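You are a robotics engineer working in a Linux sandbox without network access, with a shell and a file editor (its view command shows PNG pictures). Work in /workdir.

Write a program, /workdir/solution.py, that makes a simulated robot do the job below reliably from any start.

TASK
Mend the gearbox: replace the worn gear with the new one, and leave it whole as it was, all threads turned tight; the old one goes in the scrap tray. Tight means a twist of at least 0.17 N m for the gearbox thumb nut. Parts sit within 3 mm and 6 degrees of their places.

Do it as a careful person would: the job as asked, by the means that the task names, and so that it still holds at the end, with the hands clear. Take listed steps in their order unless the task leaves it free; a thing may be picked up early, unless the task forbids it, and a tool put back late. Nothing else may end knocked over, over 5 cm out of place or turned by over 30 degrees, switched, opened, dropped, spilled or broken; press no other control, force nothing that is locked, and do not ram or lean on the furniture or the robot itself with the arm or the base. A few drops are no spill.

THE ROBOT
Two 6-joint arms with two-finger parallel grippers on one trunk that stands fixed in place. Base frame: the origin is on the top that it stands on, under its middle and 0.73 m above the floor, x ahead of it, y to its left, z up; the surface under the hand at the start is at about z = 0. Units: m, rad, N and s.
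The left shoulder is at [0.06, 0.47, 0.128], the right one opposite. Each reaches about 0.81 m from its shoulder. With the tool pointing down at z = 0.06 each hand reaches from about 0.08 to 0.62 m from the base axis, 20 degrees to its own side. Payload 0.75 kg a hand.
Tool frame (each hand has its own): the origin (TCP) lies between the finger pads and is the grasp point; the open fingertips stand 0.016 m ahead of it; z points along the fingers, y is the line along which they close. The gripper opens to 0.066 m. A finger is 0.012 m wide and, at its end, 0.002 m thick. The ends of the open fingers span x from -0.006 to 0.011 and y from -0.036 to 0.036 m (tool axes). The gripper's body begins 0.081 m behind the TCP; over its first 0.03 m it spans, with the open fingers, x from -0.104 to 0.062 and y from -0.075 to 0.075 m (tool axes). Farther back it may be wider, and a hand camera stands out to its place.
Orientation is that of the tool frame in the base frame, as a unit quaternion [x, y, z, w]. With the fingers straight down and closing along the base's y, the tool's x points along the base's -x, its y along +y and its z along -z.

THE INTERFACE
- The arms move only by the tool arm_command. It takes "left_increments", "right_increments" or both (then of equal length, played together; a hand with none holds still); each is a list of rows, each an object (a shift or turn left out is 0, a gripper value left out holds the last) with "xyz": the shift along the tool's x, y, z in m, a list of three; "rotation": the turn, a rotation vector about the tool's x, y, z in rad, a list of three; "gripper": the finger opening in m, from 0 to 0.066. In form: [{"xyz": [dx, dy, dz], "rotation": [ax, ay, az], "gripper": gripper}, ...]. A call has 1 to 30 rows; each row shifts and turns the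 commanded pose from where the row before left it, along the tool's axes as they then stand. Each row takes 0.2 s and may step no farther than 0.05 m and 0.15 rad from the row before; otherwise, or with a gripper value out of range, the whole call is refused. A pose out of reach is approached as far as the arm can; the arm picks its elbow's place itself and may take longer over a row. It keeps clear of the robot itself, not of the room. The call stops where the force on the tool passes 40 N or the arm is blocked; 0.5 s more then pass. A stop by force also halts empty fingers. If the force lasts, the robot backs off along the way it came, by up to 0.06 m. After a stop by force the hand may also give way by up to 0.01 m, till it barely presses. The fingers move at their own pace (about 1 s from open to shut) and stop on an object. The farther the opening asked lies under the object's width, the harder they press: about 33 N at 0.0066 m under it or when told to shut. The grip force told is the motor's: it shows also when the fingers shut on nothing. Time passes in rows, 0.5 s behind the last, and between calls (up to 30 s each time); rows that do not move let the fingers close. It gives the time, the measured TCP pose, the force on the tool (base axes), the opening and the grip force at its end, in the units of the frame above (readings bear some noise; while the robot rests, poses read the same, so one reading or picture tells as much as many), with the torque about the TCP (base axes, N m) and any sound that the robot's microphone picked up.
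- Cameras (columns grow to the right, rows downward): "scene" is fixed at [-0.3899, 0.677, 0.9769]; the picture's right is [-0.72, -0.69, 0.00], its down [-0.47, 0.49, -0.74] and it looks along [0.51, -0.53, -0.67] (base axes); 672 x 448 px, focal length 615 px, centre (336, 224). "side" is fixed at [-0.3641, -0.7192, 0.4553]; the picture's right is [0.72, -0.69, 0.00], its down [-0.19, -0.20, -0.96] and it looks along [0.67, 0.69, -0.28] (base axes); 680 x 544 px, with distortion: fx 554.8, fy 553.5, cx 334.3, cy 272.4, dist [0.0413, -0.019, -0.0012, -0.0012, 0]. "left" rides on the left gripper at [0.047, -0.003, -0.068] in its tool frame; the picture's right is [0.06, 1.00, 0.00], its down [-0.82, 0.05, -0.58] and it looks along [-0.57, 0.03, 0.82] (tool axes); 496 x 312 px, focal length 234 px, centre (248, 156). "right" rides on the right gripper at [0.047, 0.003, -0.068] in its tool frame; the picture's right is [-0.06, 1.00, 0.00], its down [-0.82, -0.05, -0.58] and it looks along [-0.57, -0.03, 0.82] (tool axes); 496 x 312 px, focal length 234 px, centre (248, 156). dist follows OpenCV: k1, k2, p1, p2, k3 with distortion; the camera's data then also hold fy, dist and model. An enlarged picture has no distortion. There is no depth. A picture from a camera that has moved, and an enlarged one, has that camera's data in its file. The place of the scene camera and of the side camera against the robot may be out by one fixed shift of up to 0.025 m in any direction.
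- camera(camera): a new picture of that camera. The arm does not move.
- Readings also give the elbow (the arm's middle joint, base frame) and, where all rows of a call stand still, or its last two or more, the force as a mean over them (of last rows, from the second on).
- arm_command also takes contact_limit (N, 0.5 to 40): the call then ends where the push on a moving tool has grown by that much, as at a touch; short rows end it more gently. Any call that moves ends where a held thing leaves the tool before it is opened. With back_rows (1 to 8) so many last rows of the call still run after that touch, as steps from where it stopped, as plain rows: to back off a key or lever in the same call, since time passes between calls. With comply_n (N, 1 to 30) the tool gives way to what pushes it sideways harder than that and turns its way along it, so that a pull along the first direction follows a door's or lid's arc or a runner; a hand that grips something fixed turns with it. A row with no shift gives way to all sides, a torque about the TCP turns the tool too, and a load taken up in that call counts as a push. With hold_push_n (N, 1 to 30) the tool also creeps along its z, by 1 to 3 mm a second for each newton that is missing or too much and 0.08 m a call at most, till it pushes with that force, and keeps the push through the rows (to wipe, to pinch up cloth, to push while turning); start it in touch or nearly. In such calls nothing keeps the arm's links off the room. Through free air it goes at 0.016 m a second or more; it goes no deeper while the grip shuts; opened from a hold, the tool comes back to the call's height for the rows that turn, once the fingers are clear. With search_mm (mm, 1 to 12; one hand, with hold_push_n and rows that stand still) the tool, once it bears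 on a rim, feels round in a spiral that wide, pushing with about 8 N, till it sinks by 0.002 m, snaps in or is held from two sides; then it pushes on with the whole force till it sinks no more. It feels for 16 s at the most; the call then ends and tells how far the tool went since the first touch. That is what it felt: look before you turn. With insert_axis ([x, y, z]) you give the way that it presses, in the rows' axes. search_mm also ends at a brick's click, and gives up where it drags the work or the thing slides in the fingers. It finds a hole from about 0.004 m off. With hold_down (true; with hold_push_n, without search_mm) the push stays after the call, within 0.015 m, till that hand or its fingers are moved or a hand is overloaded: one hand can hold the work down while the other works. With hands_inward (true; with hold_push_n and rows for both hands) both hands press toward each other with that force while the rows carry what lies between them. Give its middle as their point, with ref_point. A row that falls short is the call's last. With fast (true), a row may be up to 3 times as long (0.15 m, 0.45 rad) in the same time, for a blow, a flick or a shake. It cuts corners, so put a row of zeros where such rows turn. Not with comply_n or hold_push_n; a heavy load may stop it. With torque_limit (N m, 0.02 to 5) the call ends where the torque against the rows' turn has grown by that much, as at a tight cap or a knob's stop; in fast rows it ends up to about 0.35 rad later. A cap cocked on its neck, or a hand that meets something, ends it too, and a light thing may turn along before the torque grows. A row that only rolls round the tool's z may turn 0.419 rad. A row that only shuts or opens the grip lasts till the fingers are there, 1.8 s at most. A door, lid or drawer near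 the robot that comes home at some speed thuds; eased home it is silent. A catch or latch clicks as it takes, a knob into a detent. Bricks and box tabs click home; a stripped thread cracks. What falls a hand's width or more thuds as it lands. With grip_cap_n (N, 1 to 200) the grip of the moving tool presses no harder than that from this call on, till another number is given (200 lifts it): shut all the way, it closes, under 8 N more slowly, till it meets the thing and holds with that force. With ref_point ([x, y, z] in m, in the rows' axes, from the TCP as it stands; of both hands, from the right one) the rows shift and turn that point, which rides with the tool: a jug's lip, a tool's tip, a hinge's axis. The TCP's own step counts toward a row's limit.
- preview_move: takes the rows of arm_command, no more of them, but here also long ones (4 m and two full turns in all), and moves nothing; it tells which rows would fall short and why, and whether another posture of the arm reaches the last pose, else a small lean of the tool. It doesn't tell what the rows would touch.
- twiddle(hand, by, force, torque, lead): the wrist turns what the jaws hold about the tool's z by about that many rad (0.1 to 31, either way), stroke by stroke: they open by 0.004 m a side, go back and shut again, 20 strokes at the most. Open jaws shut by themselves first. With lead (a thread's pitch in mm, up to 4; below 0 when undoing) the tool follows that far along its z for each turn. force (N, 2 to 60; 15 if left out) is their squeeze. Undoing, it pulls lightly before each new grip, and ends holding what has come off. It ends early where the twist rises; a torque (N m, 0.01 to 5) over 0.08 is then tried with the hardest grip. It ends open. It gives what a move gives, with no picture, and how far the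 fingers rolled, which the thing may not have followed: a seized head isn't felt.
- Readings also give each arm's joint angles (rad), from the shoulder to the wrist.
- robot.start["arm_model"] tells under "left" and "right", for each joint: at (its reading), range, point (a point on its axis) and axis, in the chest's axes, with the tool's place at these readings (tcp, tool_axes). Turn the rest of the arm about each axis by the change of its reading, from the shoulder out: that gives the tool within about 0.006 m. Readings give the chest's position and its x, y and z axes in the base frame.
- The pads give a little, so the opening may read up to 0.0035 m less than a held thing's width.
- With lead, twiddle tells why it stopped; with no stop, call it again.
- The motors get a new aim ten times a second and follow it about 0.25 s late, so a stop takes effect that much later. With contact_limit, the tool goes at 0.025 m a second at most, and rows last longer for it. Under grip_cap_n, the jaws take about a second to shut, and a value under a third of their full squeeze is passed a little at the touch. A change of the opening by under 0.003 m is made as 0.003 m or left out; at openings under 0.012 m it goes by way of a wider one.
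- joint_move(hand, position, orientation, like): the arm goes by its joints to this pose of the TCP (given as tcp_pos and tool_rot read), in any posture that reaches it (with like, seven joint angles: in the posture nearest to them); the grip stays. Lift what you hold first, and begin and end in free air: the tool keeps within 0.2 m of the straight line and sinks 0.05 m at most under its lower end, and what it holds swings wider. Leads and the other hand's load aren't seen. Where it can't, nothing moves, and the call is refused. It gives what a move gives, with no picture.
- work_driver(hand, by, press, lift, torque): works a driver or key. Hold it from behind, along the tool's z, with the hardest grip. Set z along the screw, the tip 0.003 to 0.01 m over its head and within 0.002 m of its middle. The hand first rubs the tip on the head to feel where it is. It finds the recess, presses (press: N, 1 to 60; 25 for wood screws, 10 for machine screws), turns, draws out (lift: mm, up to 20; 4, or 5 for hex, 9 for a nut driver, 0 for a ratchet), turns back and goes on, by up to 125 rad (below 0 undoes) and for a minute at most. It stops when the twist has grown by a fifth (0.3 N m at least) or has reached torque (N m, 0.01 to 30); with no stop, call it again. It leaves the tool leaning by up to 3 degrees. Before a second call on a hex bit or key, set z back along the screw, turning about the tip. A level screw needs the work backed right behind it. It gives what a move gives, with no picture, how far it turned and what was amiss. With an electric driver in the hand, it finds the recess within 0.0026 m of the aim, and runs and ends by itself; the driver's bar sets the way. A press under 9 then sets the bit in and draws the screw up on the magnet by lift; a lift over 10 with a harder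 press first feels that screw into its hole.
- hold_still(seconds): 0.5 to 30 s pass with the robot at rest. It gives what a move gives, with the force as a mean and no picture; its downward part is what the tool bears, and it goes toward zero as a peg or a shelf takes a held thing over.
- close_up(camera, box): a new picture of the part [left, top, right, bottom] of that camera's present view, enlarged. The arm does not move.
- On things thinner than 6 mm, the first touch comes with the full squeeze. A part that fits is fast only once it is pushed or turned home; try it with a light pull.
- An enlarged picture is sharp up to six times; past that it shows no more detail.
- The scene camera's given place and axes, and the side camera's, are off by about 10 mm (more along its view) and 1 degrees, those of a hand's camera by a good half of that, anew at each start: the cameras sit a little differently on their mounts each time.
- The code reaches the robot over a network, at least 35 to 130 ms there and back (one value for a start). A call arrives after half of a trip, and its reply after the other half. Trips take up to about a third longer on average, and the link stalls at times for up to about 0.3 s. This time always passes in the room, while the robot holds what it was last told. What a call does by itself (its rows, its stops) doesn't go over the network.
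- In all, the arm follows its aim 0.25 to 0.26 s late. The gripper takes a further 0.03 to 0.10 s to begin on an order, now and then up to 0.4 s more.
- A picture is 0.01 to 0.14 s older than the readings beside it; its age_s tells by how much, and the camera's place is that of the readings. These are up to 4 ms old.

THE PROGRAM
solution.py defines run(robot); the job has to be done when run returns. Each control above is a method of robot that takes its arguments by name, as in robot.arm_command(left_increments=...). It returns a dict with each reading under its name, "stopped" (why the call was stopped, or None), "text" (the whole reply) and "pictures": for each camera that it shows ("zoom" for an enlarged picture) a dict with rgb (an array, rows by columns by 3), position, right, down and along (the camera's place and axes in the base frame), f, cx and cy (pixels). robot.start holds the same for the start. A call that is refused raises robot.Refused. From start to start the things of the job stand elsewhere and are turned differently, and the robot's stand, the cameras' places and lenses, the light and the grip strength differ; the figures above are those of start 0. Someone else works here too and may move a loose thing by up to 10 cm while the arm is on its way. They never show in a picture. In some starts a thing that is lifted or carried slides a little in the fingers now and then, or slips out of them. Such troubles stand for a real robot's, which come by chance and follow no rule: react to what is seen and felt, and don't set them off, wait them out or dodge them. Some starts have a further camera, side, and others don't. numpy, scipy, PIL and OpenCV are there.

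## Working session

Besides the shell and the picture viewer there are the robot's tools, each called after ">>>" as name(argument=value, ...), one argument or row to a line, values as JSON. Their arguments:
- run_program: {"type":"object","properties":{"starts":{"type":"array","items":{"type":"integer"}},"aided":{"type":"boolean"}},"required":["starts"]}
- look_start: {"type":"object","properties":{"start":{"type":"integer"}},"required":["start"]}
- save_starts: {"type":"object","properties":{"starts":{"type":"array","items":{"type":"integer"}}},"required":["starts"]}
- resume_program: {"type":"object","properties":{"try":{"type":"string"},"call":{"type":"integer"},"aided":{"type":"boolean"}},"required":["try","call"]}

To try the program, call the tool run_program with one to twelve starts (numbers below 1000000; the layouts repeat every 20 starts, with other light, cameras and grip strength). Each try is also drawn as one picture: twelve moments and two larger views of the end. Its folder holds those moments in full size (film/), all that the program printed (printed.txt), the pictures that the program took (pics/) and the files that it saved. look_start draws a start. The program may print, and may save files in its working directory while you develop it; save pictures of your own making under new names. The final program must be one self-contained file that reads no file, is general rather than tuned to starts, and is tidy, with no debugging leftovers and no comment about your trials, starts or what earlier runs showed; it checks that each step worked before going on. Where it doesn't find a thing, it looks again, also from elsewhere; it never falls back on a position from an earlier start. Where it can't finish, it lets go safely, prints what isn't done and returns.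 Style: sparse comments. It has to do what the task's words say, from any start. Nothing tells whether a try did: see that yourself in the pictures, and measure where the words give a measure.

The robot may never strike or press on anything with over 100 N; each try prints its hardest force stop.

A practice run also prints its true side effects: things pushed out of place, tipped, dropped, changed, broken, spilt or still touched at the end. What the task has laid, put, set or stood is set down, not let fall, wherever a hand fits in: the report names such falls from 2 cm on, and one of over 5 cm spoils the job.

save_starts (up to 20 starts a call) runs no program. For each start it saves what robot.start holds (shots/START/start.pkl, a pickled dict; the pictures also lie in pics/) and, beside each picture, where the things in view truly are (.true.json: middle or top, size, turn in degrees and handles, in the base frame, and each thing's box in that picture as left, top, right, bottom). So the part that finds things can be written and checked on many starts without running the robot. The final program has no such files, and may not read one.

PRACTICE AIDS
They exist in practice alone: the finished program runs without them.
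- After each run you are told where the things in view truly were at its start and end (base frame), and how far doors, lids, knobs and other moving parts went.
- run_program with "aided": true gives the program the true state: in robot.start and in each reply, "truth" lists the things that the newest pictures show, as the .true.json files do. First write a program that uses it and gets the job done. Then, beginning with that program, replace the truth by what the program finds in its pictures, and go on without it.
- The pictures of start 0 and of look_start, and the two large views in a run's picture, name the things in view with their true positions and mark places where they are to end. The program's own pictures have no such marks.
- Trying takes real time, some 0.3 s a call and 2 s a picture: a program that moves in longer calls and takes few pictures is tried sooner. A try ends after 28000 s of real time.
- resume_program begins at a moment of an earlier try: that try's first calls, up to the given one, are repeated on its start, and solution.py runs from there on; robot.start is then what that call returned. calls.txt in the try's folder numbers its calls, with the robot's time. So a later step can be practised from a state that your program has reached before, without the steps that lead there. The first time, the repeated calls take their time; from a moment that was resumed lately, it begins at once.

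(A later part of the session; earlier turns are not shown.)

```bash
cd /workdir; cat dev/vis.py
```

```text
import numpy as np
import cv2
from scipy.spatial.transform import Rotation
#<
MM = 1e-3
DEG = np.pi / 180


def pose(p=(0, 0, 0), R=None):
    T = np.eye(4)
    T[:3, 3] = p
    if R is not None:
        T[:3, :3] = R
    return T


def turn(v):
    return Rotation.from_rotvec(v).as_matrix()


def spin(angle):
    return pose(R=turn([0, 0, angle]))


def align(a, b):
    """The least turn that takes direction a to direction b."""
    axis = np.cross(a, b)
    return turn(axis / max(np.linalg.norm(axis), 1e-9) * np.arctan2(np.linalg.norm(axis), np.dot(a, b)))


def tilt(T):
    return np.arccos(np.clip(T[2, 2], -1, 1))


def apart(a, b):
    """Level distance."""
    return np.linalg.norm(np.asarray(a)[..., :2] - np.asarray(b)[..., :2], axis=-1)


def inv(T):
    return pose(-T[:3, :3].T @ T[:3, 3], T[:3, :3].T)


def apply(T, P):
    return np.asarray(P) @ T[:3, :3].T + T[:3, 3]


def step(x):
    return pose(x[:3], turn(x[3:]))


def gap(A, B):
    """The step that leads from pose A to pose B, in A's axes."""
    D = inv(A) @ B
    return np.r_[D[:3, 3], Rotation.from_matrix(D[:3, :3]).as_rotvec()]


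def spread(*sigma):
    """Covariance from mm (three) and degrees (three)."""
    return np.diag((np.array(sigma, float) * ([MM] * 3 + [DEG] * 3)) ** 2)


def moved(cov, T):
    """A step's covariance, told in the frame that stands at T in the old one."""
    R, p = T[:3, :3].T, T[:3, 3]
    A = np.block([[R, R @ np.cross(p, np.eye(3))], [np.zeros((3, 3)), R]])
    return A @ cov @ A.T


def strokes(a, b, pitch):
    """Points and directions along the segments a-b."""
    a, b = np.atleast_2d(a), np.atleast_2d(b)
    length = np.linalg.norm(b - a, axis=1)
    n = np.maximum(1, np.round(length / pitch)).astype(int)
    i = np.repeat(np.arange(len(a)), n)
    t = (np.arange(len(i)) - np.repeat(np.cumsum(n) - n, n) + 0.5) / n[i]
    return np.c_[a[i] + t[:, None] * (b - a)[i], (b - a)[i] / length[i, None]]


def level(xy, z):
    return np.c_[xy, np.full(len(xy), z)]


def circle(r, n, at=(0, 0)):
    a = np.arange(n) * 2 * np.pi / n
    return np.c_[np.cos(a), np.sin(a)] * r + at


class Prism:
    """An upright convex solid. With pitch None it only hides things."""

    def __init__(self, outline, z0, z1, pitch=2 * MM, foot=True):
        self.xy, self.z0, self.z1 = np.array(outline, float), z0, z1
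        self.pitch, self.foot = pitch, foot
        side = np.roll(self.xy, -1, 0) - self.xy
        self.normal = np.c_[side[:, 1], -side[:, 0]] / np.linalg.norm(side, axis=1)[:, None]
        self.offset = (self.normal * self.xy).sum(1)

    def edges(self, eye):
        if self.pitch is None:
            return np.zeros((0, 6))
        a, b = self.xy, np.roll(self.xy, -1, 0)
        front = self.normal @ eye[:2] > self.offset
        sharp = (self.normal * np.roll(self.normal, 1, 0)).sum(1) < 0.5
        up = (front != np.roll(front, 1)) | (front & sharp)
        out = [strokes(level(a, self.z1), level(b, self.z1), self.pitch),
               strokes(level(a[up], self.z0), level(a[up], self.z1), self.pitch)]
        if self.foot:
            out.append(strokes(level(a[front], self.z0), level(b[front], self.z0), self.pitch))
        return np.vstack(out)

    def hides(self, P, eye, margin):
        d = eye - P
        N = np.vstack([level(self.normal, 0), [0, 0, 1], [0, 0, -1]])
        room = np.r_[self.offset, self.z1, -self.z0] + margin - P @ N.T
        rate = d @ N.T
        t = room / np.where(np.abs(rate) < 1e-9, 1e-9, rate)
        enter = np.where(rate < 0, t, 0).max(1)
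        return np.maximum(enter, 0.004) < np.where(rate > -1e-9, t, 1).min(1)

    def distance(self, P):
        beside = (P[..., :2] @ self.normal.T - self.offset).max(-1)
        return np.hypot(np.maximum(beside, 0), np.maximum(np.maximum(P[..., 2] - self.z1, self.z0 - P[..., 2]), 0))


class Ring:
    """A level circle drawn on a surface."""

    def __init__(self, r, z, at=(0, 0), n=20):
        xy = circle(r / np.cos(np.pi / n), n, at)
        self.samples = strokes(level(xy, z), level(np.roll(xy, -1, 0), z), 1.0)

    def edges(self, eye):
        return self.samples

    def hides(self, P, eye, margin):
        return np.zeros(len(P), bool)


class Teeth(Ring):
    """A level toothed outline. A tooth's half widths at root and tip are given as parts of the pitch."""

    def __init__(self, count, z, root, tip, widths=(0.36, 0.13), every=1):
        a = (np.arange(count)[:, None] + [-widths[0], -widths[1], widths[1], widths[0]]).ravel() * 2 * np.pi / count
        P = level(np.c_[np.cos(a), np.sin(a)] * np.tile([root, tip, tip, root], count)[:, None], z)
        self.samples = strokes(P, np.roll(P, -1, 0), 1.0)[::every]


class Placed:
    """Solids that stand at a pose of their own. If not drawn, they only hide things."""

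    def __init__(self, T, solids, drawn=True):
        self.T, self.back, self.solids, self.drawn = T, inv(T), solids, drawn

    def edges(self, eye):
        if not self.drawn:
            return np.zeros((0, 6))
        E = outline(self.solids, apply(self.back, eye))
        return np.c_[apply(self.T, E[:, :3]), E[:, 3:] @ self.T[:3, :3].T]

    def hides(self, P, eye, margin):
        P, eye = apply(self.back, P), apply(self.back, eye)
        return np.any([s.hides(P, eye, margin if self.drawn else 1.5 * MM) for s in self.solids], 0)

    def distance(self, P):
        P = apply(self.back, P)
        return np.min([s.distance(P) for s in self.solids if hasattr(s, "distance")], 0)


def outline(solids, eye):
    """The edge samples of a thing that can be seen from eye."""
    parts = [s.edges(eye) for s in solids]
    E = np.vstack(parts)
    owner = np.repeat(np.arange(len(solids)), [len(p) for p in parts])
    seen = np.ones(len(E), bool)
    for i, s in enumerate(solids):
        seen &= ~(s.hides(E[:, :3], eye, -0.1 * MM) & (owner != i))
    return E[seen]


class View:
    """One picture, with its camera's data and its edges."""

    def __init__(self, picture):
        self.rgb = picture["rgb"]
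        self.f = picture["f"]
        self.centre = np.array([picture["cx"], picture["cy"]]) - 0.5
        self.told = pose(picture["position"], Rotation.from_matrix(
            np.array([picture["right"], picture["down"], picture["along"]]).T).as_matrix())
        self.size = np.array(self.rgb.shape[1::-1])
        self.img = cv2.GaussianBlur(self.rgb.astype(np.float32), (0, 0), 0.7)
        gx = cv2.Sobel(self.img, cv2.CV_32F, 1, 0) / 8
        gy = cv2.Sobel(self.img, cv2.CV_32F, 0, 1) / 8
        xx, yy, xy = (gx * gx).sum(2), (gy * gy).sum(2), (gx * gy).sum(2)
        self.grain = max(float(np.sqrt(np.percentile(xx + yy, 40))), 0.5)
        self.floor = 2 * self.grain + 0.04 * cv2.blur(self.img.mean(2), (7, 7))
        self.field = np.dstack([xx - yy, 2 * xy]) / (xx + yy + 4 * self.floor ** 2)[..., None]
        self.blurred, self.tints = {}, {}

    def project(self, P):
        return P[..., :2] / np.maximum(P[..., 2:], 1e-3) * self.f + self.centre

    def inside(self, uv, border=2):
        return ((uv > border) & (uv < self.size - 1 - border)).all(-1)

    def sample(self, image, uv):
        flat = uv.reshape(-1, uv.shape[-2], 2).astype(np.float32)
        out = cv2.remap(image, flat, None, cv2.INTER_LINEAR, borderMode=cv2.BORDER_REPLICATE)
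        return out.reshape(uv.shape[:-1] + image.shape[2:])

    def draw(self, X, E):
        """Pixel, unit normal and the normal shift per pose step of each edge sample."""
        P, T = apply(X, E[:, :3]), E[:, 3:6] @ X[:3, :3].T
        z = np.maximum(P[:, 2:], 1e-3)
        t = T[:, :2] - P[:, :2] / z * T[:, 2:]
        n = np.c_[-t[:, 1], t[:, 0]] / np.maximum(np.linalg.norm(t, axis=1), 1e-9)[:, None]
        g = np.c_[n, -(n * P[:, :2] / z).sum(1)] * self.f / z @ X[:3, :3]
        return self.project(P), n, np.c_[g, np.cross(E[:, :3], g)]

    def agreement(self, uv, n, blur):
        if blur not in self.blurred:
            self.blurred[blur] = cv2.GaussianBlur(self.field, (0, 0), blur) * np.float32(np.hypot(1, blur / 1.5))
        F = self.sample(self.blurred[blur], uv)
        nx, ny = n[..., 0], n[..., 1]
        return (F[..., 0] * (nx * nx - ny * ny) + F[..., 1] * 2 * nx * ny) * self.inside(uv, 0)

    def tint(self, name):
        """How well each pixel has the named colour, from 0 to 1."""
        if name not in self.tints:
            r, g, b = np.log(self.img + 8).transpose(2, 0, 1)
            shade = np.log(cv2.blur(self.img[..., 1], (101, 101)) + 8) - g
            grey = np.minimum(0.45 - (r - b), 0.45 - (b - r)) / 0.2
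            value = {"blue": (b - r - 0.2) / 0.3, "red": (r - g - 0.5) / 0.3, "yellow": (g - b - 0.7) / 0.3,
                     "brown": 1 - grey, "grey": grey, "white": np.minimum(grey, (0.4 - shade) / 0.3),
                     "dark": (shade - 0.15) / 0.4, "black": np.minimum(grey + 0.5, (shade - 0.15) / 0.4)}[name]
            self.tints[name] = np.clip(value, 0, 1)
        return self.tints[name]

    def candidates(self, uv, n, reach):
        """Offsets along the normals at which edges lie, and how sure each one is."""
        s = np.arange(-reach - 2, reach + 3)
        line = uv[:, None] + s[None, :, None] * n[:, None]
        t = np.c_[n[:, 1], -n[:, 0]][:, None]
        profile = sum(self.sample(self.img, line + k * t) for k in (-1, 0, 1)) / 3
        g = np.linalg.norm(profile[:, 2:] - profile[:, :-2], axis=2) / 2
        a, b, c = g[:, :-2], g[:, 1:-1], g[:, 2:]
        peak = (b >= a) & (b > c) & self.inside(line[:, 2:-2])
        where = s[2:-2] + np.clip(0.5 * (a - c) / np.minimum(a - 2 * b + c, -1e-6), -0.5, 0.5)
        sure = b ** 2 / (b ** 2 + self.sample(self.floor, line[:, 2:-2]) ** 2 * 2)
        aligned = np.clip(self.agreement(line[:, 2:-2].swapaxes(0, 1), n, 0.7).T * 2, 0, 1)
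        return where, peak * sure * aligned


def visible(view, X, shape, cover):
    """A shape's edge samples in the picture. cover(P) tells which points of the camera's frame other things hide."""
    E = outline(shape, inv(X)[:3, 3])
    P = apply(X, E[:, :3])
    keep = (P[:, 2] > 0.02) & view.inside(view.project(P))
    if cover is not None:
        keep[keep] = ~cover(P[keep])
    return E[keep]


def search(view, X, shape, cov, cover=None, keep=4):
    """Likely poses near X, found by drawing ever narrower random guesses."""
    rng = np.random.default_rng(0)
    E = visible(view, X, shape, cover)
    if len(E) < 10:
        return [X]
    E = E[::max(1, len(E) // 250)]
    _, n, J = view.draw(X, E)
    root = np.linalg.cholesky(cov)
    width = np.sqrt(((J @ root) ** 2).sum(1).mean())
    pool = rng.normal(size=(4000, 6)) * 1.2
    for k in range(5):
        blur = float(np.clip(np.round(width / 3 / 1.7 ** k), 1, 8))
        x = pool @ root.T
        P = np.einsum("kij,nj->kni", turn(x[:, 3:]), E[:, :3]) + x[:, None, :3]
        score = view.agreement(view.project(apply(X, P)), n, blur).mean(1) - 0.004 * (pool ** 2).sum(1)
        best = pool[np.argsort(-score)[:40]]
        pool = np.vstack([best, np.repeat(best, 30, 0) + rng.normal(size=(1200, 6)) * 0.3 / 1.5 ** k])
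    found = []
    for b in best:
        if all(np.abs(J @ root @ (b - o)).mean() > 1 for o in found):
            found.append(b)
    return [X @ step(root @ b) for b in found[:keep]]


class Fit:
    def __init__(self, X, cov, hits, count):
        self.X, self.cov, self.hits, self.count, self.share = X, cov, hits, count, hits / max(count, 1)


def refine(view, shape, cover, X, prior, cov):
    """Fits a thing's pose in the camera frame to the picture's edges."""
    weight = np.linalg.inv(cov)
    for width in (3, 2, 1.2, 0.8):
        E = visible(view, X, shape, cover)
        if not len(E):
            return Fit(prior, cov, 0, 0)
        uv, n, J = view.draw(X, E)
        D, W = view.candidates(uv, n, int(2.5 * width) + 1)
        x, off = np.zeros(6), gap(X, prior)
        trust = 0.5 / width ** 2
        for _ in range(6):
            p = W * np.exp(-0.5 * ((D - (J @ x)[:, None]) / width) ** 2)
            p /= p.sum(1, keepdims=True) + 0.2
            H = trust * (J * p.sum(1)[:, None]).T @ J + weight
            x = np.linalg.solve(H, trust * J.T @ (p * D).sum(1) + weight @ off)
        X = X @ step(x)
    hits = (W * np.exp(-0.5 * ((D - (J @ x)[:, None]) / 0.7) ** 2)).max(1).sum()
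    return Fit(X, np.linalg.inv(H), hits, len(J))


def locate(view, shape, prior, cov, cover=None, rough=None, twists=(0,)):
    weight = np.linalg.inv(cov)
    guesses = [prior] + search(view, prior, rough or shape, cov, cover)
    fits = [refine(view, shape, cover, X @ spin(a), prior, cov) for X in guesses for a in twists]
    return max(fits, key=lambda f: f.hits - gap(prior, f.X) @ weight @ gap(prior, f.X))


def colouring(view, X, patches):
    """How well the (colour, points, weight) patches of a thing match the picture, for each of many poses."""
    score = 0
    for name, points, weight in patches:
        uv = view.project(points @ X[:, :3, :3].swapaxes(1, 2) + X[:, None, :3, 3])
        score = score + weight * (view.sample(view.tint(name), uv) * view.inside(uv, 0)).mean(1)
    return score


def sweep(view, eye, places, patches, shape=None, blur=1, cover=None, keep=4):
    """Those of many poses at which a thing's colours and upper edges match best, with their scores."""
    X = inv(eye) @ places
    shown = (X[:, 2, 3] > 0.03) & view.inside(view.project(X[:, :3, 3]))
    if cover is not None:
        shown[shown] = ~cover(X[shown, :3, 3])
    places, X = places[shown], X[shown]
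    score = np.zeros(len(X))
    for i in range(0, len(X), 8000):
        Y = X[i:i + 8000]
        score[i:i + 8000] = colouring(view, Y, patches)
        if shape:
            E = outline(shape, np.array([0, 0, 1.0]))
            E = E[::max(1, len(E) // 60)]
            a, b = (view.project(P @ Y[:, :3, :3].swapaxes(1, 2) + Y[:, None, :3, 3])
                    for P in (E[:, :3], E[:, :3] + MM * E[:, 3:]))
            n = (b - a)[..., ::-1] * [-1, 1] / (np.linalg.norm(b - a, axis=2)[..., None] + 1e-9)
            score[i:i + 8000] += 1.5 * view.agreement(a, n, blur).mean(1)
    found = []
    while len(found) < keep and len(score):
        i = np.argmax(score)
        found.append((places[i], score[i]))
        others = apart(places[:, :3, 3], places[i, :3, 3]) > 0.02
        places, score = places[others], score[others]
    return found


def scatter(centre, radius, pitch, yaws=(0,)):
    """Upright poses on a level grid round a point."""
    g = np.arange(-radius, radius + pitch / 2, pitch)
    x, y = (a.ravel() for a in np.meshgrid(g, g))
    xy = np.c_[x, y][np.hypot(x, y) <= radius]
    T = np.repeat([spin(a) for a in yaws], len(xy), 0)
    T[:, :3, 3] = np.tile(level(xy, 0) + centre, (len(yaws), 1))
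    return T


FINGER = np.array([[18.87, 17.78, -28], [9.58, 1.46, 14.49], [9.58, -0.08, 14.49],
                   [-0.37, -0.08, 14.49], [-12.19, 2.68, -24]]) * MM


def finger_lines(width):
    return [(FINGER + [0, width / 2, 0]) * [1, side, 1] for side in (-1, 1)]


class Fingers(Ring):
    def __init__(self, width):
        self.samples = np.vstack([strokes(F[:-1], F[1:], 1.2 * MM) for F in finger_lines(width)])


def finger_cover(tool_in_camera, width):
    """Tells which points of the camera frame lie behind a finger or just beside it."""
    scale, half = 200, 260
    mask = np.zeros((2 * half, 2 * half), np.uint8)
    for side, F in zip((-1, 1), finger_lines(width)):
        P = apply(tool_in_camera, F)
        uv = P[:, :2] / P[:, 2:]
        far = uv[4] + 3 * (uv[4] - uv[3])
        shoulder = uv[0] + 0.3 * (uv[0] - uv[1])
        polygon = np.vstack([uv, far, far + [3 * side, 0], shoulder + [3 * side, 0], shoulder])
        cv2.fillPoly(mask, [np.round(polygon * scale + half).astype(np.int32)], 1)
    mask[half + int(0.62 * scale):] = 1
    mask = cv2.dilate(mask, np.ones((5, 5), np.uint8))

    def cover(P):
        ij = np.clip(np.round(P[:, :2] / P[:, 2:] * scale + half), 0, 2 * half - 1).astype(int)
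        return mask[ij[:, 1], ij[:, 0]] > 0
    return cover


def rounded(hx, hy, r, n=4):
    a = np.linspace(0, np.pi / 2, n)
    return np.vstack([np.c_[np.cos(a + k * np.pi / 2), np.sin(a + k * np.pi / 2)] * r + np.array(s) * [hx - r, hy - r]
                      for k, s in enumerate([(1, 1), (-1, 1), (-1, -1), (1, -1)])])


def oblong(x0, x1, y0, y1):
    return [(x0, y0), (x1, y0), (x1, y1), (x0, y1)]
```

```bash
cd /workdir; cat dev/kit.py; cat dev/arm.py
```

```text
from vis import *
#<
BOARD = 0.009
STUD, SHAFT = 0.088, 0.036
CASE_TOP, POST_TOP, SHAFT_TOP, BRIDGE_TOP, STUD_TOP = 0.0432, 0.073, 0.078, 0.081, 0.088
THREAD, PITCH = 6.05 * MM, 1 * MM


def patch(x0, x1, y0, y1, z, nx=2, ny=4):
    return np.array([(x, y, z) for x in np.linspace(x0, x1, nx) for y in np.linspace(y0, y1, ny)])


def dots(r, z, n=8):
    return level(circle(r, n), z)


CASE = [Prism(oblong(-.0395, .0395, -.1035, .1035), BOARD, CASE_TOP, 3 * MM, foot=False)]
CASE += [Ring(.0026, .0448, (a * .031, b * .095), 8) for a in (-1, 1) for b in (-1, 1)]
CASE += [Prism(circle(.0069, 32, (0, y)), CASE_TOP, POST_TOP) for y in (-STUD, STUD)]
CASE += [Prism(circle(.003, 16, (0, y)), CASE_TOP, .077, 1.5 * MM, foot=False) for y in (-SHAFT, 0, SHAFT)]
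CASE += [Ring(.002, SHAFT_TOP, (0, y), 10) for y in (-SHAFT, 0, SHAFT)]
MOTOR = Placed(pose((0, .066, .027), turn([0, np.pi / 2, 0])), [Prism(circle(.012, 24), .04, .09, foot=False)])
OUTPUT_GEAR = Prism(circle(.027, 16, (0, -SHAFT)), CASE_TOP, .052, None)
CASE_COLOURS = [("blue", patch(-.033, .033, -.095, .095, CASE_TOP, 2, 8), 0.6),
                ("blue", np.vstack([patch(-.039, .039, -.09, .09, .025, 2, 4), patch(-.03, .03, -.103, .103, .025, 3, 2)]), 0.6),
                ("blue", patch(-.004, .004, -.07, .07, BRIDGE_TOP, 2, 4), -0.15),
                ("blue", np.vstack([patch(-.056, .056, -.09, .09, .03, 2, 5), patch(-.03, .03, -.125, .125, .03, 3, 2)]), -0.5),
                ("brown", patch(-.09, .09, -.14, .14, BOARD, 2, 5), 0.2)]
# The gearbox with its shafts and studs, and the leaflet that leans back behind the board.
BULK = [CASE[0], Prism(oblong(-.027, .027, -.065, .075), CASE_TOP, .062), Prism(oblong(-.008, .008, -.1, .1), 0, STUD_TOP),
        MOTOR, Placed(pose((.2, 0, 0), turn([0, 35 * DEG, 0])), [Prism(oblong(0, .05, -.26, .26), 0, .35)])]
BOARD_SPAN = np.array([[-.114, -.2245], [.184, .2245]])
POLE = [Prism(circle(.055, 12), 0, .1), Prism(circle(.03, 12), 0, 1)]


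class Part:
    """A loose thing. Its frame lies in the middle of its underside."""

    def __init__(self, name, solids, colours, seat=None, rise=0.0, grip=0.0, width=0.0, teeth=0, exact=None, rough=None):
        self.name, self.solids, self.colours = name, solids, colours
        self.grip, self.width, self.teeth, self.rise = grip, width, teeth, rise
        self.exact, self.rough = exact or solids, rough or solids
        self.rim = solids[0].xy
        self.radius = np.linalg.norm(self.rim, axis=1).max()
        self.round = np.linalg.norm(self.rim, axis=1).min() > 0.95 * self.radius and len(self.rim) > 16
        self.top = max(s.z1 for s in solids if isinstance(s, Prism))
        self.seat = None if seat is None else pose(seat)
        self.mounted, self.height = seat is not None, 0.0
        self.pose, self.lost = None, False


def wheel(count, z, rest):
    """The tooth count and the exact and the rough look of a gear wheel of module 1 mm."""
    return [count] + [[Teeth(count, z, (count / 2 - 1.3) * MM, (count / 2 + 1.05) * MM, every=k)] + rest for k in (1, 2)]


def nut(y):
    solids = [Prism(circle(.012, 32), .0064, .0164, 1.5 * MM), Prism(circle(.0068, 32), 0, .0064, 1.5 * MM)]
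    colours = [("black", np.vstack([dots(.003, .017, 3), dots(.008, .017)]), 1), ("black", dots(.024, .005, 12), -1)]
    exact = [Prism(circle(.01093, 48), .0158, .017, 1.5 * MM, foot=False), Prism(circle(.0119, 24), .0066, .0158, None)]
    exact += [Teeth(24, z, .01196, .01238, (.27, .11)) for z in (.0066, .0164)]
    return Part("thumb nut", solids, colours, (0, y, BRIDGE_TOP), STUD_TOP - BRIDGE_TOP, .0185, .024, 24, exact)


def bridge():
    solids = [Prism(rounded(.01405, .1, .008), 0, .008, 3 * MM)]
    solids += [Ring(.0033, .008, (0, y), 12) for y in (-STUD, -SHAFT, 0, SHAFT, STUD)]
    colours = [("grey", patch(-.008, .008, -.092, .092, .008, 2, 8), 1), ("grey", patch(-.026, .026, -.09, .09, 0, 2, 6), -0.6),
               ("grey", patch(-.005, .005, -.112, .112, 0, 2, 2), -0.2)]
    return Part("bridge", solids, colours, (0, 0, POST_TOP), STUD_TOP - POST_TOP, .0135, .028)


def middle_gear():
    rest = [Prism(circle(.008, 24), .019, .029), Ring(.0032, .029, n=16)]
    solids = [Prism(circle(.026, 32), .010, .019, 5 * MM), Prism(circle(.01, 16), 0, .010, None)] + rest
    colours = [("red", np.vstack([dots(.013, .019), dots(.022, .019, 12)]), 1), ("red", dots(.038, .012, 12), -1)]
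    return Part("middle gear", solids, colours, (0, 0, CASE_TOP), SHAFT_TOP - CASE_TOP, .035, .016, *wheel(52, .019, rest))


def first_gear(name, colour):
    bore = Ring(.0032, .019, n=16)
    solids = [Prism(circle(.022, 32), 0, .009, 4 * MM), Prism(circle(.010, 20), .009, .019, 3 * MM), bore]
    colours = [(colour, np.vstack([dots(.0065, .019), dots(.017, .009)]), 0.6), ("dark", dots(.001, .019, 3), 0.4),
               ("dark", dots(.0065, .019), -0.4)]
    rest = [Prism(circle(.011, 20), .009, .019, None), bore]
    return Part(name, solids, colours, (0, SHAFT, CASE_TOP), SHAFT_TOP - CASE_TOP, .0255, .019, *wheel(44, .009, rest))


def scrap_tray():
    solids = [Prism(rounded(.0543, .0418, .0094), .002, .0222, 3 * MM)]
    colours = [("yellow", patch(-.047, .047, -.035, .035, .018, 5, 4), 1), ("yellow", patch(-.066, .066, -.04, .04, .015, 2, 3), -0.5),
               ("yellow", patch(-.05, .05, -.054, .054, .015, 4, 2), -0.5)]
    return Part("scrap tray", solids, colours)


def spot_gearbox(view, eye, shape, cover=None):
    """The gearbox's pose from one picture, and how well it fits. Its front faces the robot."""
    places = scatter(np.array([0.3, 0, 0]), 0.42, 0.012, np.arange(-84, 90, 12) * DEG)
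    fits = [locate(view, shape + [MOTOR], inv(eye) @ T, spread(9, 9, 9, 2, 2, 6), cover)
            for T, score in sweep(view, eye, places, CASE_COLOURS, cover=cover, keep=2) if score > 0.35]
    if not fits:
        return None, 0
    best = max(fits, key=lambda f: f.hits)
    T = eye @ best.X
    middle, origin = apply(T, [0, 0, 0.05]), eye[:3, 3]
    middle = origin + (middle - origin) * (origin[2] - 0.05) / (origin[2] - middle[2])
    return pose((middle[0], middle[1], 0)) @ spin(np.arctan2(T[1, 0], T[0, 0])), best.share
from vis import *
from devlog import note
from scipy.linalg import block_diag
#<
JOINTS = [0, 1, 3, 4, 5, 6]
PLAY = np.array([3, 16, 7, 5, 7, 5]) * 1e-3
STRETCH = 0.6
UP = np.array([0, 0, 1.0])


class Trouble(Exception):
    """A step went wrong and may be tried again."""


def downward(yaw):
    """Fingers down; the hand camera looks toward the heading yaw."""
    return turn([0, 0, yaw]) @ np.diag([-1.0, 1, -1])


def miss(A, B):
    """Shift and turn from pose A to pose B, in the outer axes."""
    return np.r_[B[:3, 3] - A[:3, 3], Rotation.from_matrix(B[:3, :3] @ A[:3, :3].T).as_rotvec()]


def shifted(T, x):
    return pose(T[:3, 3] + x[:3], turn(x[3:]) @ T[:3, :3] if len(x) > 3 else T[:3, :3])


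def raised(T, by):
    return shifted(T, UP * by)


def hand_points(opening):
    """Points on the outside of the fingers, the camera and the gripper's body, in the tool frame."""
    fingers = [(x, side * (opening / 2 + 0.002 + 0.385 * h), 0.0145 - h) for h in np.arange(0, 0.09, 0.012)
               for x in (-0.003 - 0.31 * h, 0.002, 0.008 + 0.22 * h) for side in (-1, 1)]
    camera = [(x, y, -0.05) for x in (0.03, 0.055, 0.08) for y in (-0.025, 0, 0.025)]
    body = [(x, y, -0.081) for x in (-0.104, -0.02, 0.062) for y in (-0.075, 0, 0.075)]
    return np.array(fingers + camera + body)


class Chain:
    def __init__(self, model, chest):
        self.tool = chest @ pose(model["tcp"], Rotation.from_matrix(np.array(model["tool_axes"]).T).as_matrix())
        axes = np.array(model["axis"])[JOINTS] @ chest[:3, :3].T
        self.sense = np.r_[np.ones(5), -np.sign(axes[5] @ self.tool[:3, 2])]
        self.axes = axes * (self.sense / np.linalg.norm(axes, axis=1))[:, None]
        self.zero = np.array(model["at"])[JOINTS] * self.sense
        self.range = np.array(model["range"])[JOINTS]
        self.points = apply(chest, np.array(model["point"])[JOINTS])

    def forward(self, q):
        T, points, axes = np.eye(4), [], []
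        for point, axis, R in zip(self.points, self.axes, turn(self.axes * (q - self.zero)[:, None])):
            points.append(apply(T, point))
            axes.append(T[:3, :3] @ axis)
            T = T @ pose(point - R @ point, R)
        T = T @ self.tool
        return T, np.vstack([np.cross(axes, T[:3, 3] - np.array(points)).T, np.array(axes).T])

    def solve(self, goal, q):
        for _ in range(40):
            T, J = self.forward(q)
            e = miss(T, goal)
            if np.abs(e).max() < 1e-6:
                break
            dq = np.linalg.solve(J.T @ J + 1e-5 * np.eye(6), J.T @ e)
            q = np.clip(q + dq / max(1, np.abs(dq).max() / 0.3), self.range[:, 0] + 0.03, self.range[:, 1] - 0.03)
        return q


class Friction:
    """Learns where each joint's aim rests, and how far it has to lead before the joint slides."""

    def __init__(self):
        self.rest, self.play = np.zeros(6), PLAY.copy()
        self.cov = np.array([np.diag([4e-3, 0.3 * p]) ** 2 for p in PLAY])

    def doubt(self, amount):
        self.cov[:, 0, 0] += np.square(amount)

    def learn(self, way, lag, travel):
        self.doubt(4e-4 + 0.01 * np.minimum(travel, 0.5))
        self.cov[:, 1, 1] += (PLAY * (0.02 + 0.3 * np.minimum(travel, 0.5))) ** 2
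        for j in np.flatnonzero(way):
            h = np.array([1, way[j]])
            gain = self.cov[j] @ h / (h @ self.cov[j] @ h + (8e-4 + 0.03 * min(travel[j], 0.05)) ** 2)
            change = gain * (lag[j] - self.rest[j] - way[j] * self.play[j])
            self.rest[j] += change[0]
            self.play[j] = np.clip(self.play[j] + change[1], 0.2 * PLAY[j], 3 * PLAY[j])
            self.cov[j] -= np.outer(gain, h @ self.cov[j])


class Arm:
    """One arm. Poses given to it and told by it are true ones, in the base frame."""

    def __init__(self, robot, side):
        self.robot, self.side = robot, side
        start = robot.start
        self.chain = Chain(start["arm_model"][side], pose(start["chest position"], np.array(start["chest axes"]).T))
        self.shoulder = self.chain.points[1]
        self.friction, self.bias = Friction(), np.zeros(12)
        self.take(start)
        self.aim = self.q.copy()
        self.lens = View(start["pictures"][side])
        self.told_mount = inv(self.lens.told) @ self.reading
        self.finger_fit = self.see_fingers(self.lens)
        self.mount = self.finger_fit.X
        self.last_look, self.rolled, self.parked = self.q, False, False

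    def see_fingers(self, view):
        """Where the fingers truly are before the hand's camera."""
        return locate(view, [Fingers(self.width)], self.told_mount, moved(spread(5, 5, 9, .5, .5, .5), self.told_mount))

    def cover(self):
        return finger_cover(self.finger_fit.X, self.width)

    def take(self, reply):
        s = self.side
        self.reply, self.clock = reply, reply["clock"]
        self.width, self.force = reply[s + "_width"], np.array(reply[s + "_contact_force"])
        self.reading = pose(reply[s + "_tcp_pos"], Rotation.from_quat(reply[s + "_tool_rot"]).as_matrix())
        self.q = self.chain.solve(self.reading, np.array(reply[s + "_joint angles"])[JOINTS] * self.chain.sense)

    def error(self, q):
        """How far the hand truly is from its reading."""
        return self.chain.forward(q)[1] @ self.bias[:6] + self.bias[6:]

    def here(self):
        return shifted(self.reading, self.error(self.q))

    def eye(self):
        return self.here() @ inv(self.mount)

    def heading(self):
        R = self.here()
        return np.arctan2(-R[1, 0], -R[0, 0])

    def slack(self, T):
        """How much farther the arm could stretch with the hand at T."""
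        wrist = apply(shifted(T, -self.error(self.q)), apply(inv(self.chain.tool), self.chain.points[4]))
        return STRETCH - np.linalg.norm(wrist - self.shoulder)

    def within_reach(self, T):
        inward = (self.shoulder - T[:3, 3]) * [1, 1, 0]
        return shifted(T, inward / np.linalg.norm(inward) * 1.3 * max(0.003 - self.slack(T), 0))

    def joints_for(self, goal, q=None):
        q = self.q if q is None else q
        for _ in range(2):
            q = self.chain.solve(shifted(goal, -self.error(q)), q)
        return q

    def rows(self, aims):
        """Turns joint aims into rows of tool steps."""
        rows, last = [], self.chain.forward(self.aim)[0]
        for q in aims:
            T = self.chain.forward(q)[0]
            x = gap(last, T)
            n = int(max(np.linalg.norm(x[:3]) / 0.049, np.linalg.norm(x[3:]) / 0.149)) + 1
            for k in range(n):
                xyz = turn(-x[3:] * k / n) @ x[:3] / n
                rows.append({"xyz": np.round(xyz, 6).tolist(), "rotation": np.round(x[3:] / n, 6).tolist()})
            last = T
        self.aim = np.array(aims[-1])
        return rows

    def roll_rows(self, by, most=0.41):
        """Rows that turn the wrist by so much, anticlockwise seen from behind the hand."""
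        n = int(abs(by) / most) + 1
        self.aim[5] += by
        return [{"rotation": [0, 0, -by / n]} for _ in range(n)]

    def roll_to(self, angle, width=None, pace=0.41, **options):
        """Sets the fingers, then turns the wrist. Tells whether it got there without a stop on torque."""
        grip = [] if width is None else [{"gripper": float(width)}]
        return self.play(grip + self.roll_rows(angle - self.aim[5], pace), **options)

    def play(self, rows, **options):
        self.parked = False
        for i in range(0, len(rows), 30):
            try:
                self.take(self.robot.arm_command(**{self.side + "_increments": rows[i:i + 30]}, **options))
            except self.robot.Refused as refusal:
                self.aim = self.q + self.friction.rest
                raise Trouble(str(refusal))
            why = self.reply["stopped"]
            if why:
                note("    STOP", self.clock, why)
                self.aim = self.q.copy()
                self.friction.rest[:] = 0
                self.friction.doubt(2 * PLAY)
                if options and "torque" in why:
                    return False
                raise Trouble(why.split(";")[0])
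        return True

    def follow(self, path, width=None, free=True):
        """Leads the joints along a path, taking up each one's friction play, and then eases off."""
        friction = self.friction
        aims, last, way, run = [], self.q, np.zeros(6), np.zeros(6)
        for q in path:
            going = np.abs(q - last) > 5e-4
            run = np.where(going & (np.sign(q - last) != way), 0, run) + going * np.abs(q - last)
            way = np.where(going, np.sign(q - last), way)
            last = np.where(going, q, last)
            aims.append(last + friction.rest + way * friction.play)
        rows = self.rows(aims + [aims[-1], last + friction.rest])
        if width is not None:
            rows[0]["gripper"] = float(width)
        self.play(rows)
        note("    went", self.clock, len(rows), np.round((last - path[0]) * 1e3, 1), "short", np.round((last - self.q) * 1e3, 1), "rest", np.round(friction.rest * 1e3, 1), "play", np.round(friction.play * 1e3, 1))
        if free:
            friction.learn(way, aims[-1] - self.q, run)

    def line(self, goal, pace=0.03, start=None, q=None):
        """Joint path of a straight move that starts and ends softly."""
        A = self.here() if start is None else start
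        q = self.q if q is None else q
        x = miss(A, goal)
        a, b = miss(self.chain.forward(q)[0], A), self.error(self.joints_for(goal, q))
        n = int(np.ceil(1.25 * max(np.linalg.norm(x[:3]) / pace, np.linalg.norm(x[3:]) / 0.14, 1e-6)))
        path = []
        for t in np.arange(1, n + 1) / n:
            t = 0.3 * t + 0.7 * t * t * (3 - 2 * t)
            T = shifted(shifted(A, t * x), -(a + t * (b - a)))
            last, q = q, self.chain.solve(T, q)
            if np.abs(miss(self.chain.forward(q)[0], T)).max() > 0.01 or np.abs(q - last).max() > 0.5:
                raise Trouble("the arm can't go that way")
            path.append(q)
        return path

    def move(self, *goals, pace=0.03, **options):
        path, start = [], None
        for goal in goals:
            if self.slack(goal) < -0.005:
                raise Trouble("a place is out of reach")
            path += self.line(goal, pace, start, path[-1] if path else None)
            start = goal
        self.follow(path, **options)

    def settle(self, goal, point=(0, 0, 0), side=0.4 * MM, height=1.2 * MM, lean=0.5 * DEG):
        """Creeps until a point of the tool is at its place, moving as few joints as possible."""
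        goal, lever = goal @ pose(point), goal[:3, :3] @ point
        scale = 1 / np.array([side, side, height, lean, lean, lean])
        for attempt in range(14):
            e = miss(self.here() @ pose(point), goal) * scale
            note("    settle", self.side, np.round(e / scale / ([MM] * 3 + [DEG] * 3), 1))
            if max(np.hypot(e[0], e[1]), abs(e[2]), np.hypot(e[3], e[4]), abs(e[5])) < 1 + 0.02 * attempt ** 2:
                return
            J = self.chain.forward(self.q)[1]
            J = np.vstack([J[:3] + np.cross(J[3:].T, lever).T, J[3:]]) * scale[:, None]
            options = []
            for code in range(1, 64):
                used = (code >> np.arange(6)) & 1 > 0
                dq = np.zeros(6)
                dq[used] = np.linalg.lstsq(J[:, used], e, rcond=None)[0]
                options.append((((J @ dq - e) ** 2).sum() + ((J * 8e-4)[:, used] ** 2).sum(), code, dq))
            dq = min(options)[2]
            self.follow([self.q + dq / max(1, np.abs(dq).max() / 0.1)])
        raise Trouble("the hand does not get to its place")

    def grip(self, width):
        self.play([{"gripper": float(width)}])

    def picture(self):
        return View(self.robot.camera(camera=self.side)["pictures"][self.side])

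    def close_up(self, point, zoom):
        """An enlarged picture round a point of the camera's frame."""
        half = self.lens.size / 2 / min(zoom, 6)
        middle = np.clip(self.lens.project(point), half, self.lens.size - half)
        box = [int(round(b)) for b in np.r_[middle - half, middle + half]]
        return View(self.robot.close_up(camera=self.side, box=box)["pictures"]["zoom"])


class Survey:
    """A Kalman filter for the gearbox's place, each arm's reading error and its camera's mount."""

    def __init__(self, arms):
        self.case, self.arms = None, arms
        one = [np.eye(6) * 0.012 ** 2, spread(6, 6, 5, 2.5, 2.5, 2.5), spread(2.5, 1.2, 0.05, 0.4, 0.4, 0.02)]
        self.cov = block_diag(np.zeros((3, 3)), *one, *one)

    def restart(self, case):
        self.case = case
        self.cov[:3], self.cov[:, :3] = 0, 0
        self.stir(12 * MM, 2.5 * DEG)

    def stir(self, shift, twist):
        self.cov[:3, :3] += np.diag([shift, shift, twist]) ** 2

    def slot(self, arm):
        return 3 + 18 * self.arms.index(arm)

    def doubt(self, arm, cov):
        i = self.slot(arm) + 6
        self.cov[i:i + 6, i:i + 6] += cov

    def effect(self, arm):
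        """How the state's errors show in the hand's pose as seen against the gearbox."""
        T, J = arm.here(), arm.chain.forward(arm.q)[1]
        d, i = T[:3, 3] - self.case[:3, 3], self.slot(arm)
        H = np.zeros((6, len(self.cov)))
        H[[0, 1, 5, 0, 1], [0, 1, 2, 2, 2]] = -1, -1, -1, d[1], -d[0]
        H[:, i:i + 18] = np.c_[J, np.eye(6), -np.kron(np.eye(2), T[:3, :3])]
        return H

    def expect(self, arm):
        """The gearbox's pose in the camera's frame, and its covariance."""
        travel = np.abs(arm.q - arm.last_look) @ [0.3, 0.3, 0.2, 0.1, 0.1, 0.01]
        arm.last_look = arm.q
        self.doubt(arm, spread(1, 1, 1, .35, .35, .35) * (0.02 + travel / 0.1))
        T, H = arm.here(), self.effect(arm)
        H = np.kron(np.eye(2), T[:3, :3].T) @ H
        return arm.mount @ inv(T) @ self.case, moved(H @ self.cov @ H.T, inv(T) @ self.case)

    def learn(self, arm, X, cov):
        T, H = self.case @ inv(X) @ arm.mount, self.effect(arm)
        A = np.kron(np.eye(2), T[:3, :3])
        noise = A @ moved(cov, inv(self.case) @ T) @ A.T + spread(.1, .1, .1, .05, .05, .05)
        gain = self.cov @ H.T @ np.linalg.inv(H @ self.cov @ H.T + noise)
        x = gain @ miss(arm.here(), T)
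        self.cov -= gain @ H @ self.cov
        self.cov = (self.cov + self.cov.T) / 2
        self.case = shifted(self.case, np.array([x[0], x[1], 0, 0, 0, x[2]]))
        for each in self.arms:
            i = self.slot(each)
            each.bias = each.bias + x[i:i + 12]
            each.mount = each.mount @ step(x[i + 12:i + 18])
```

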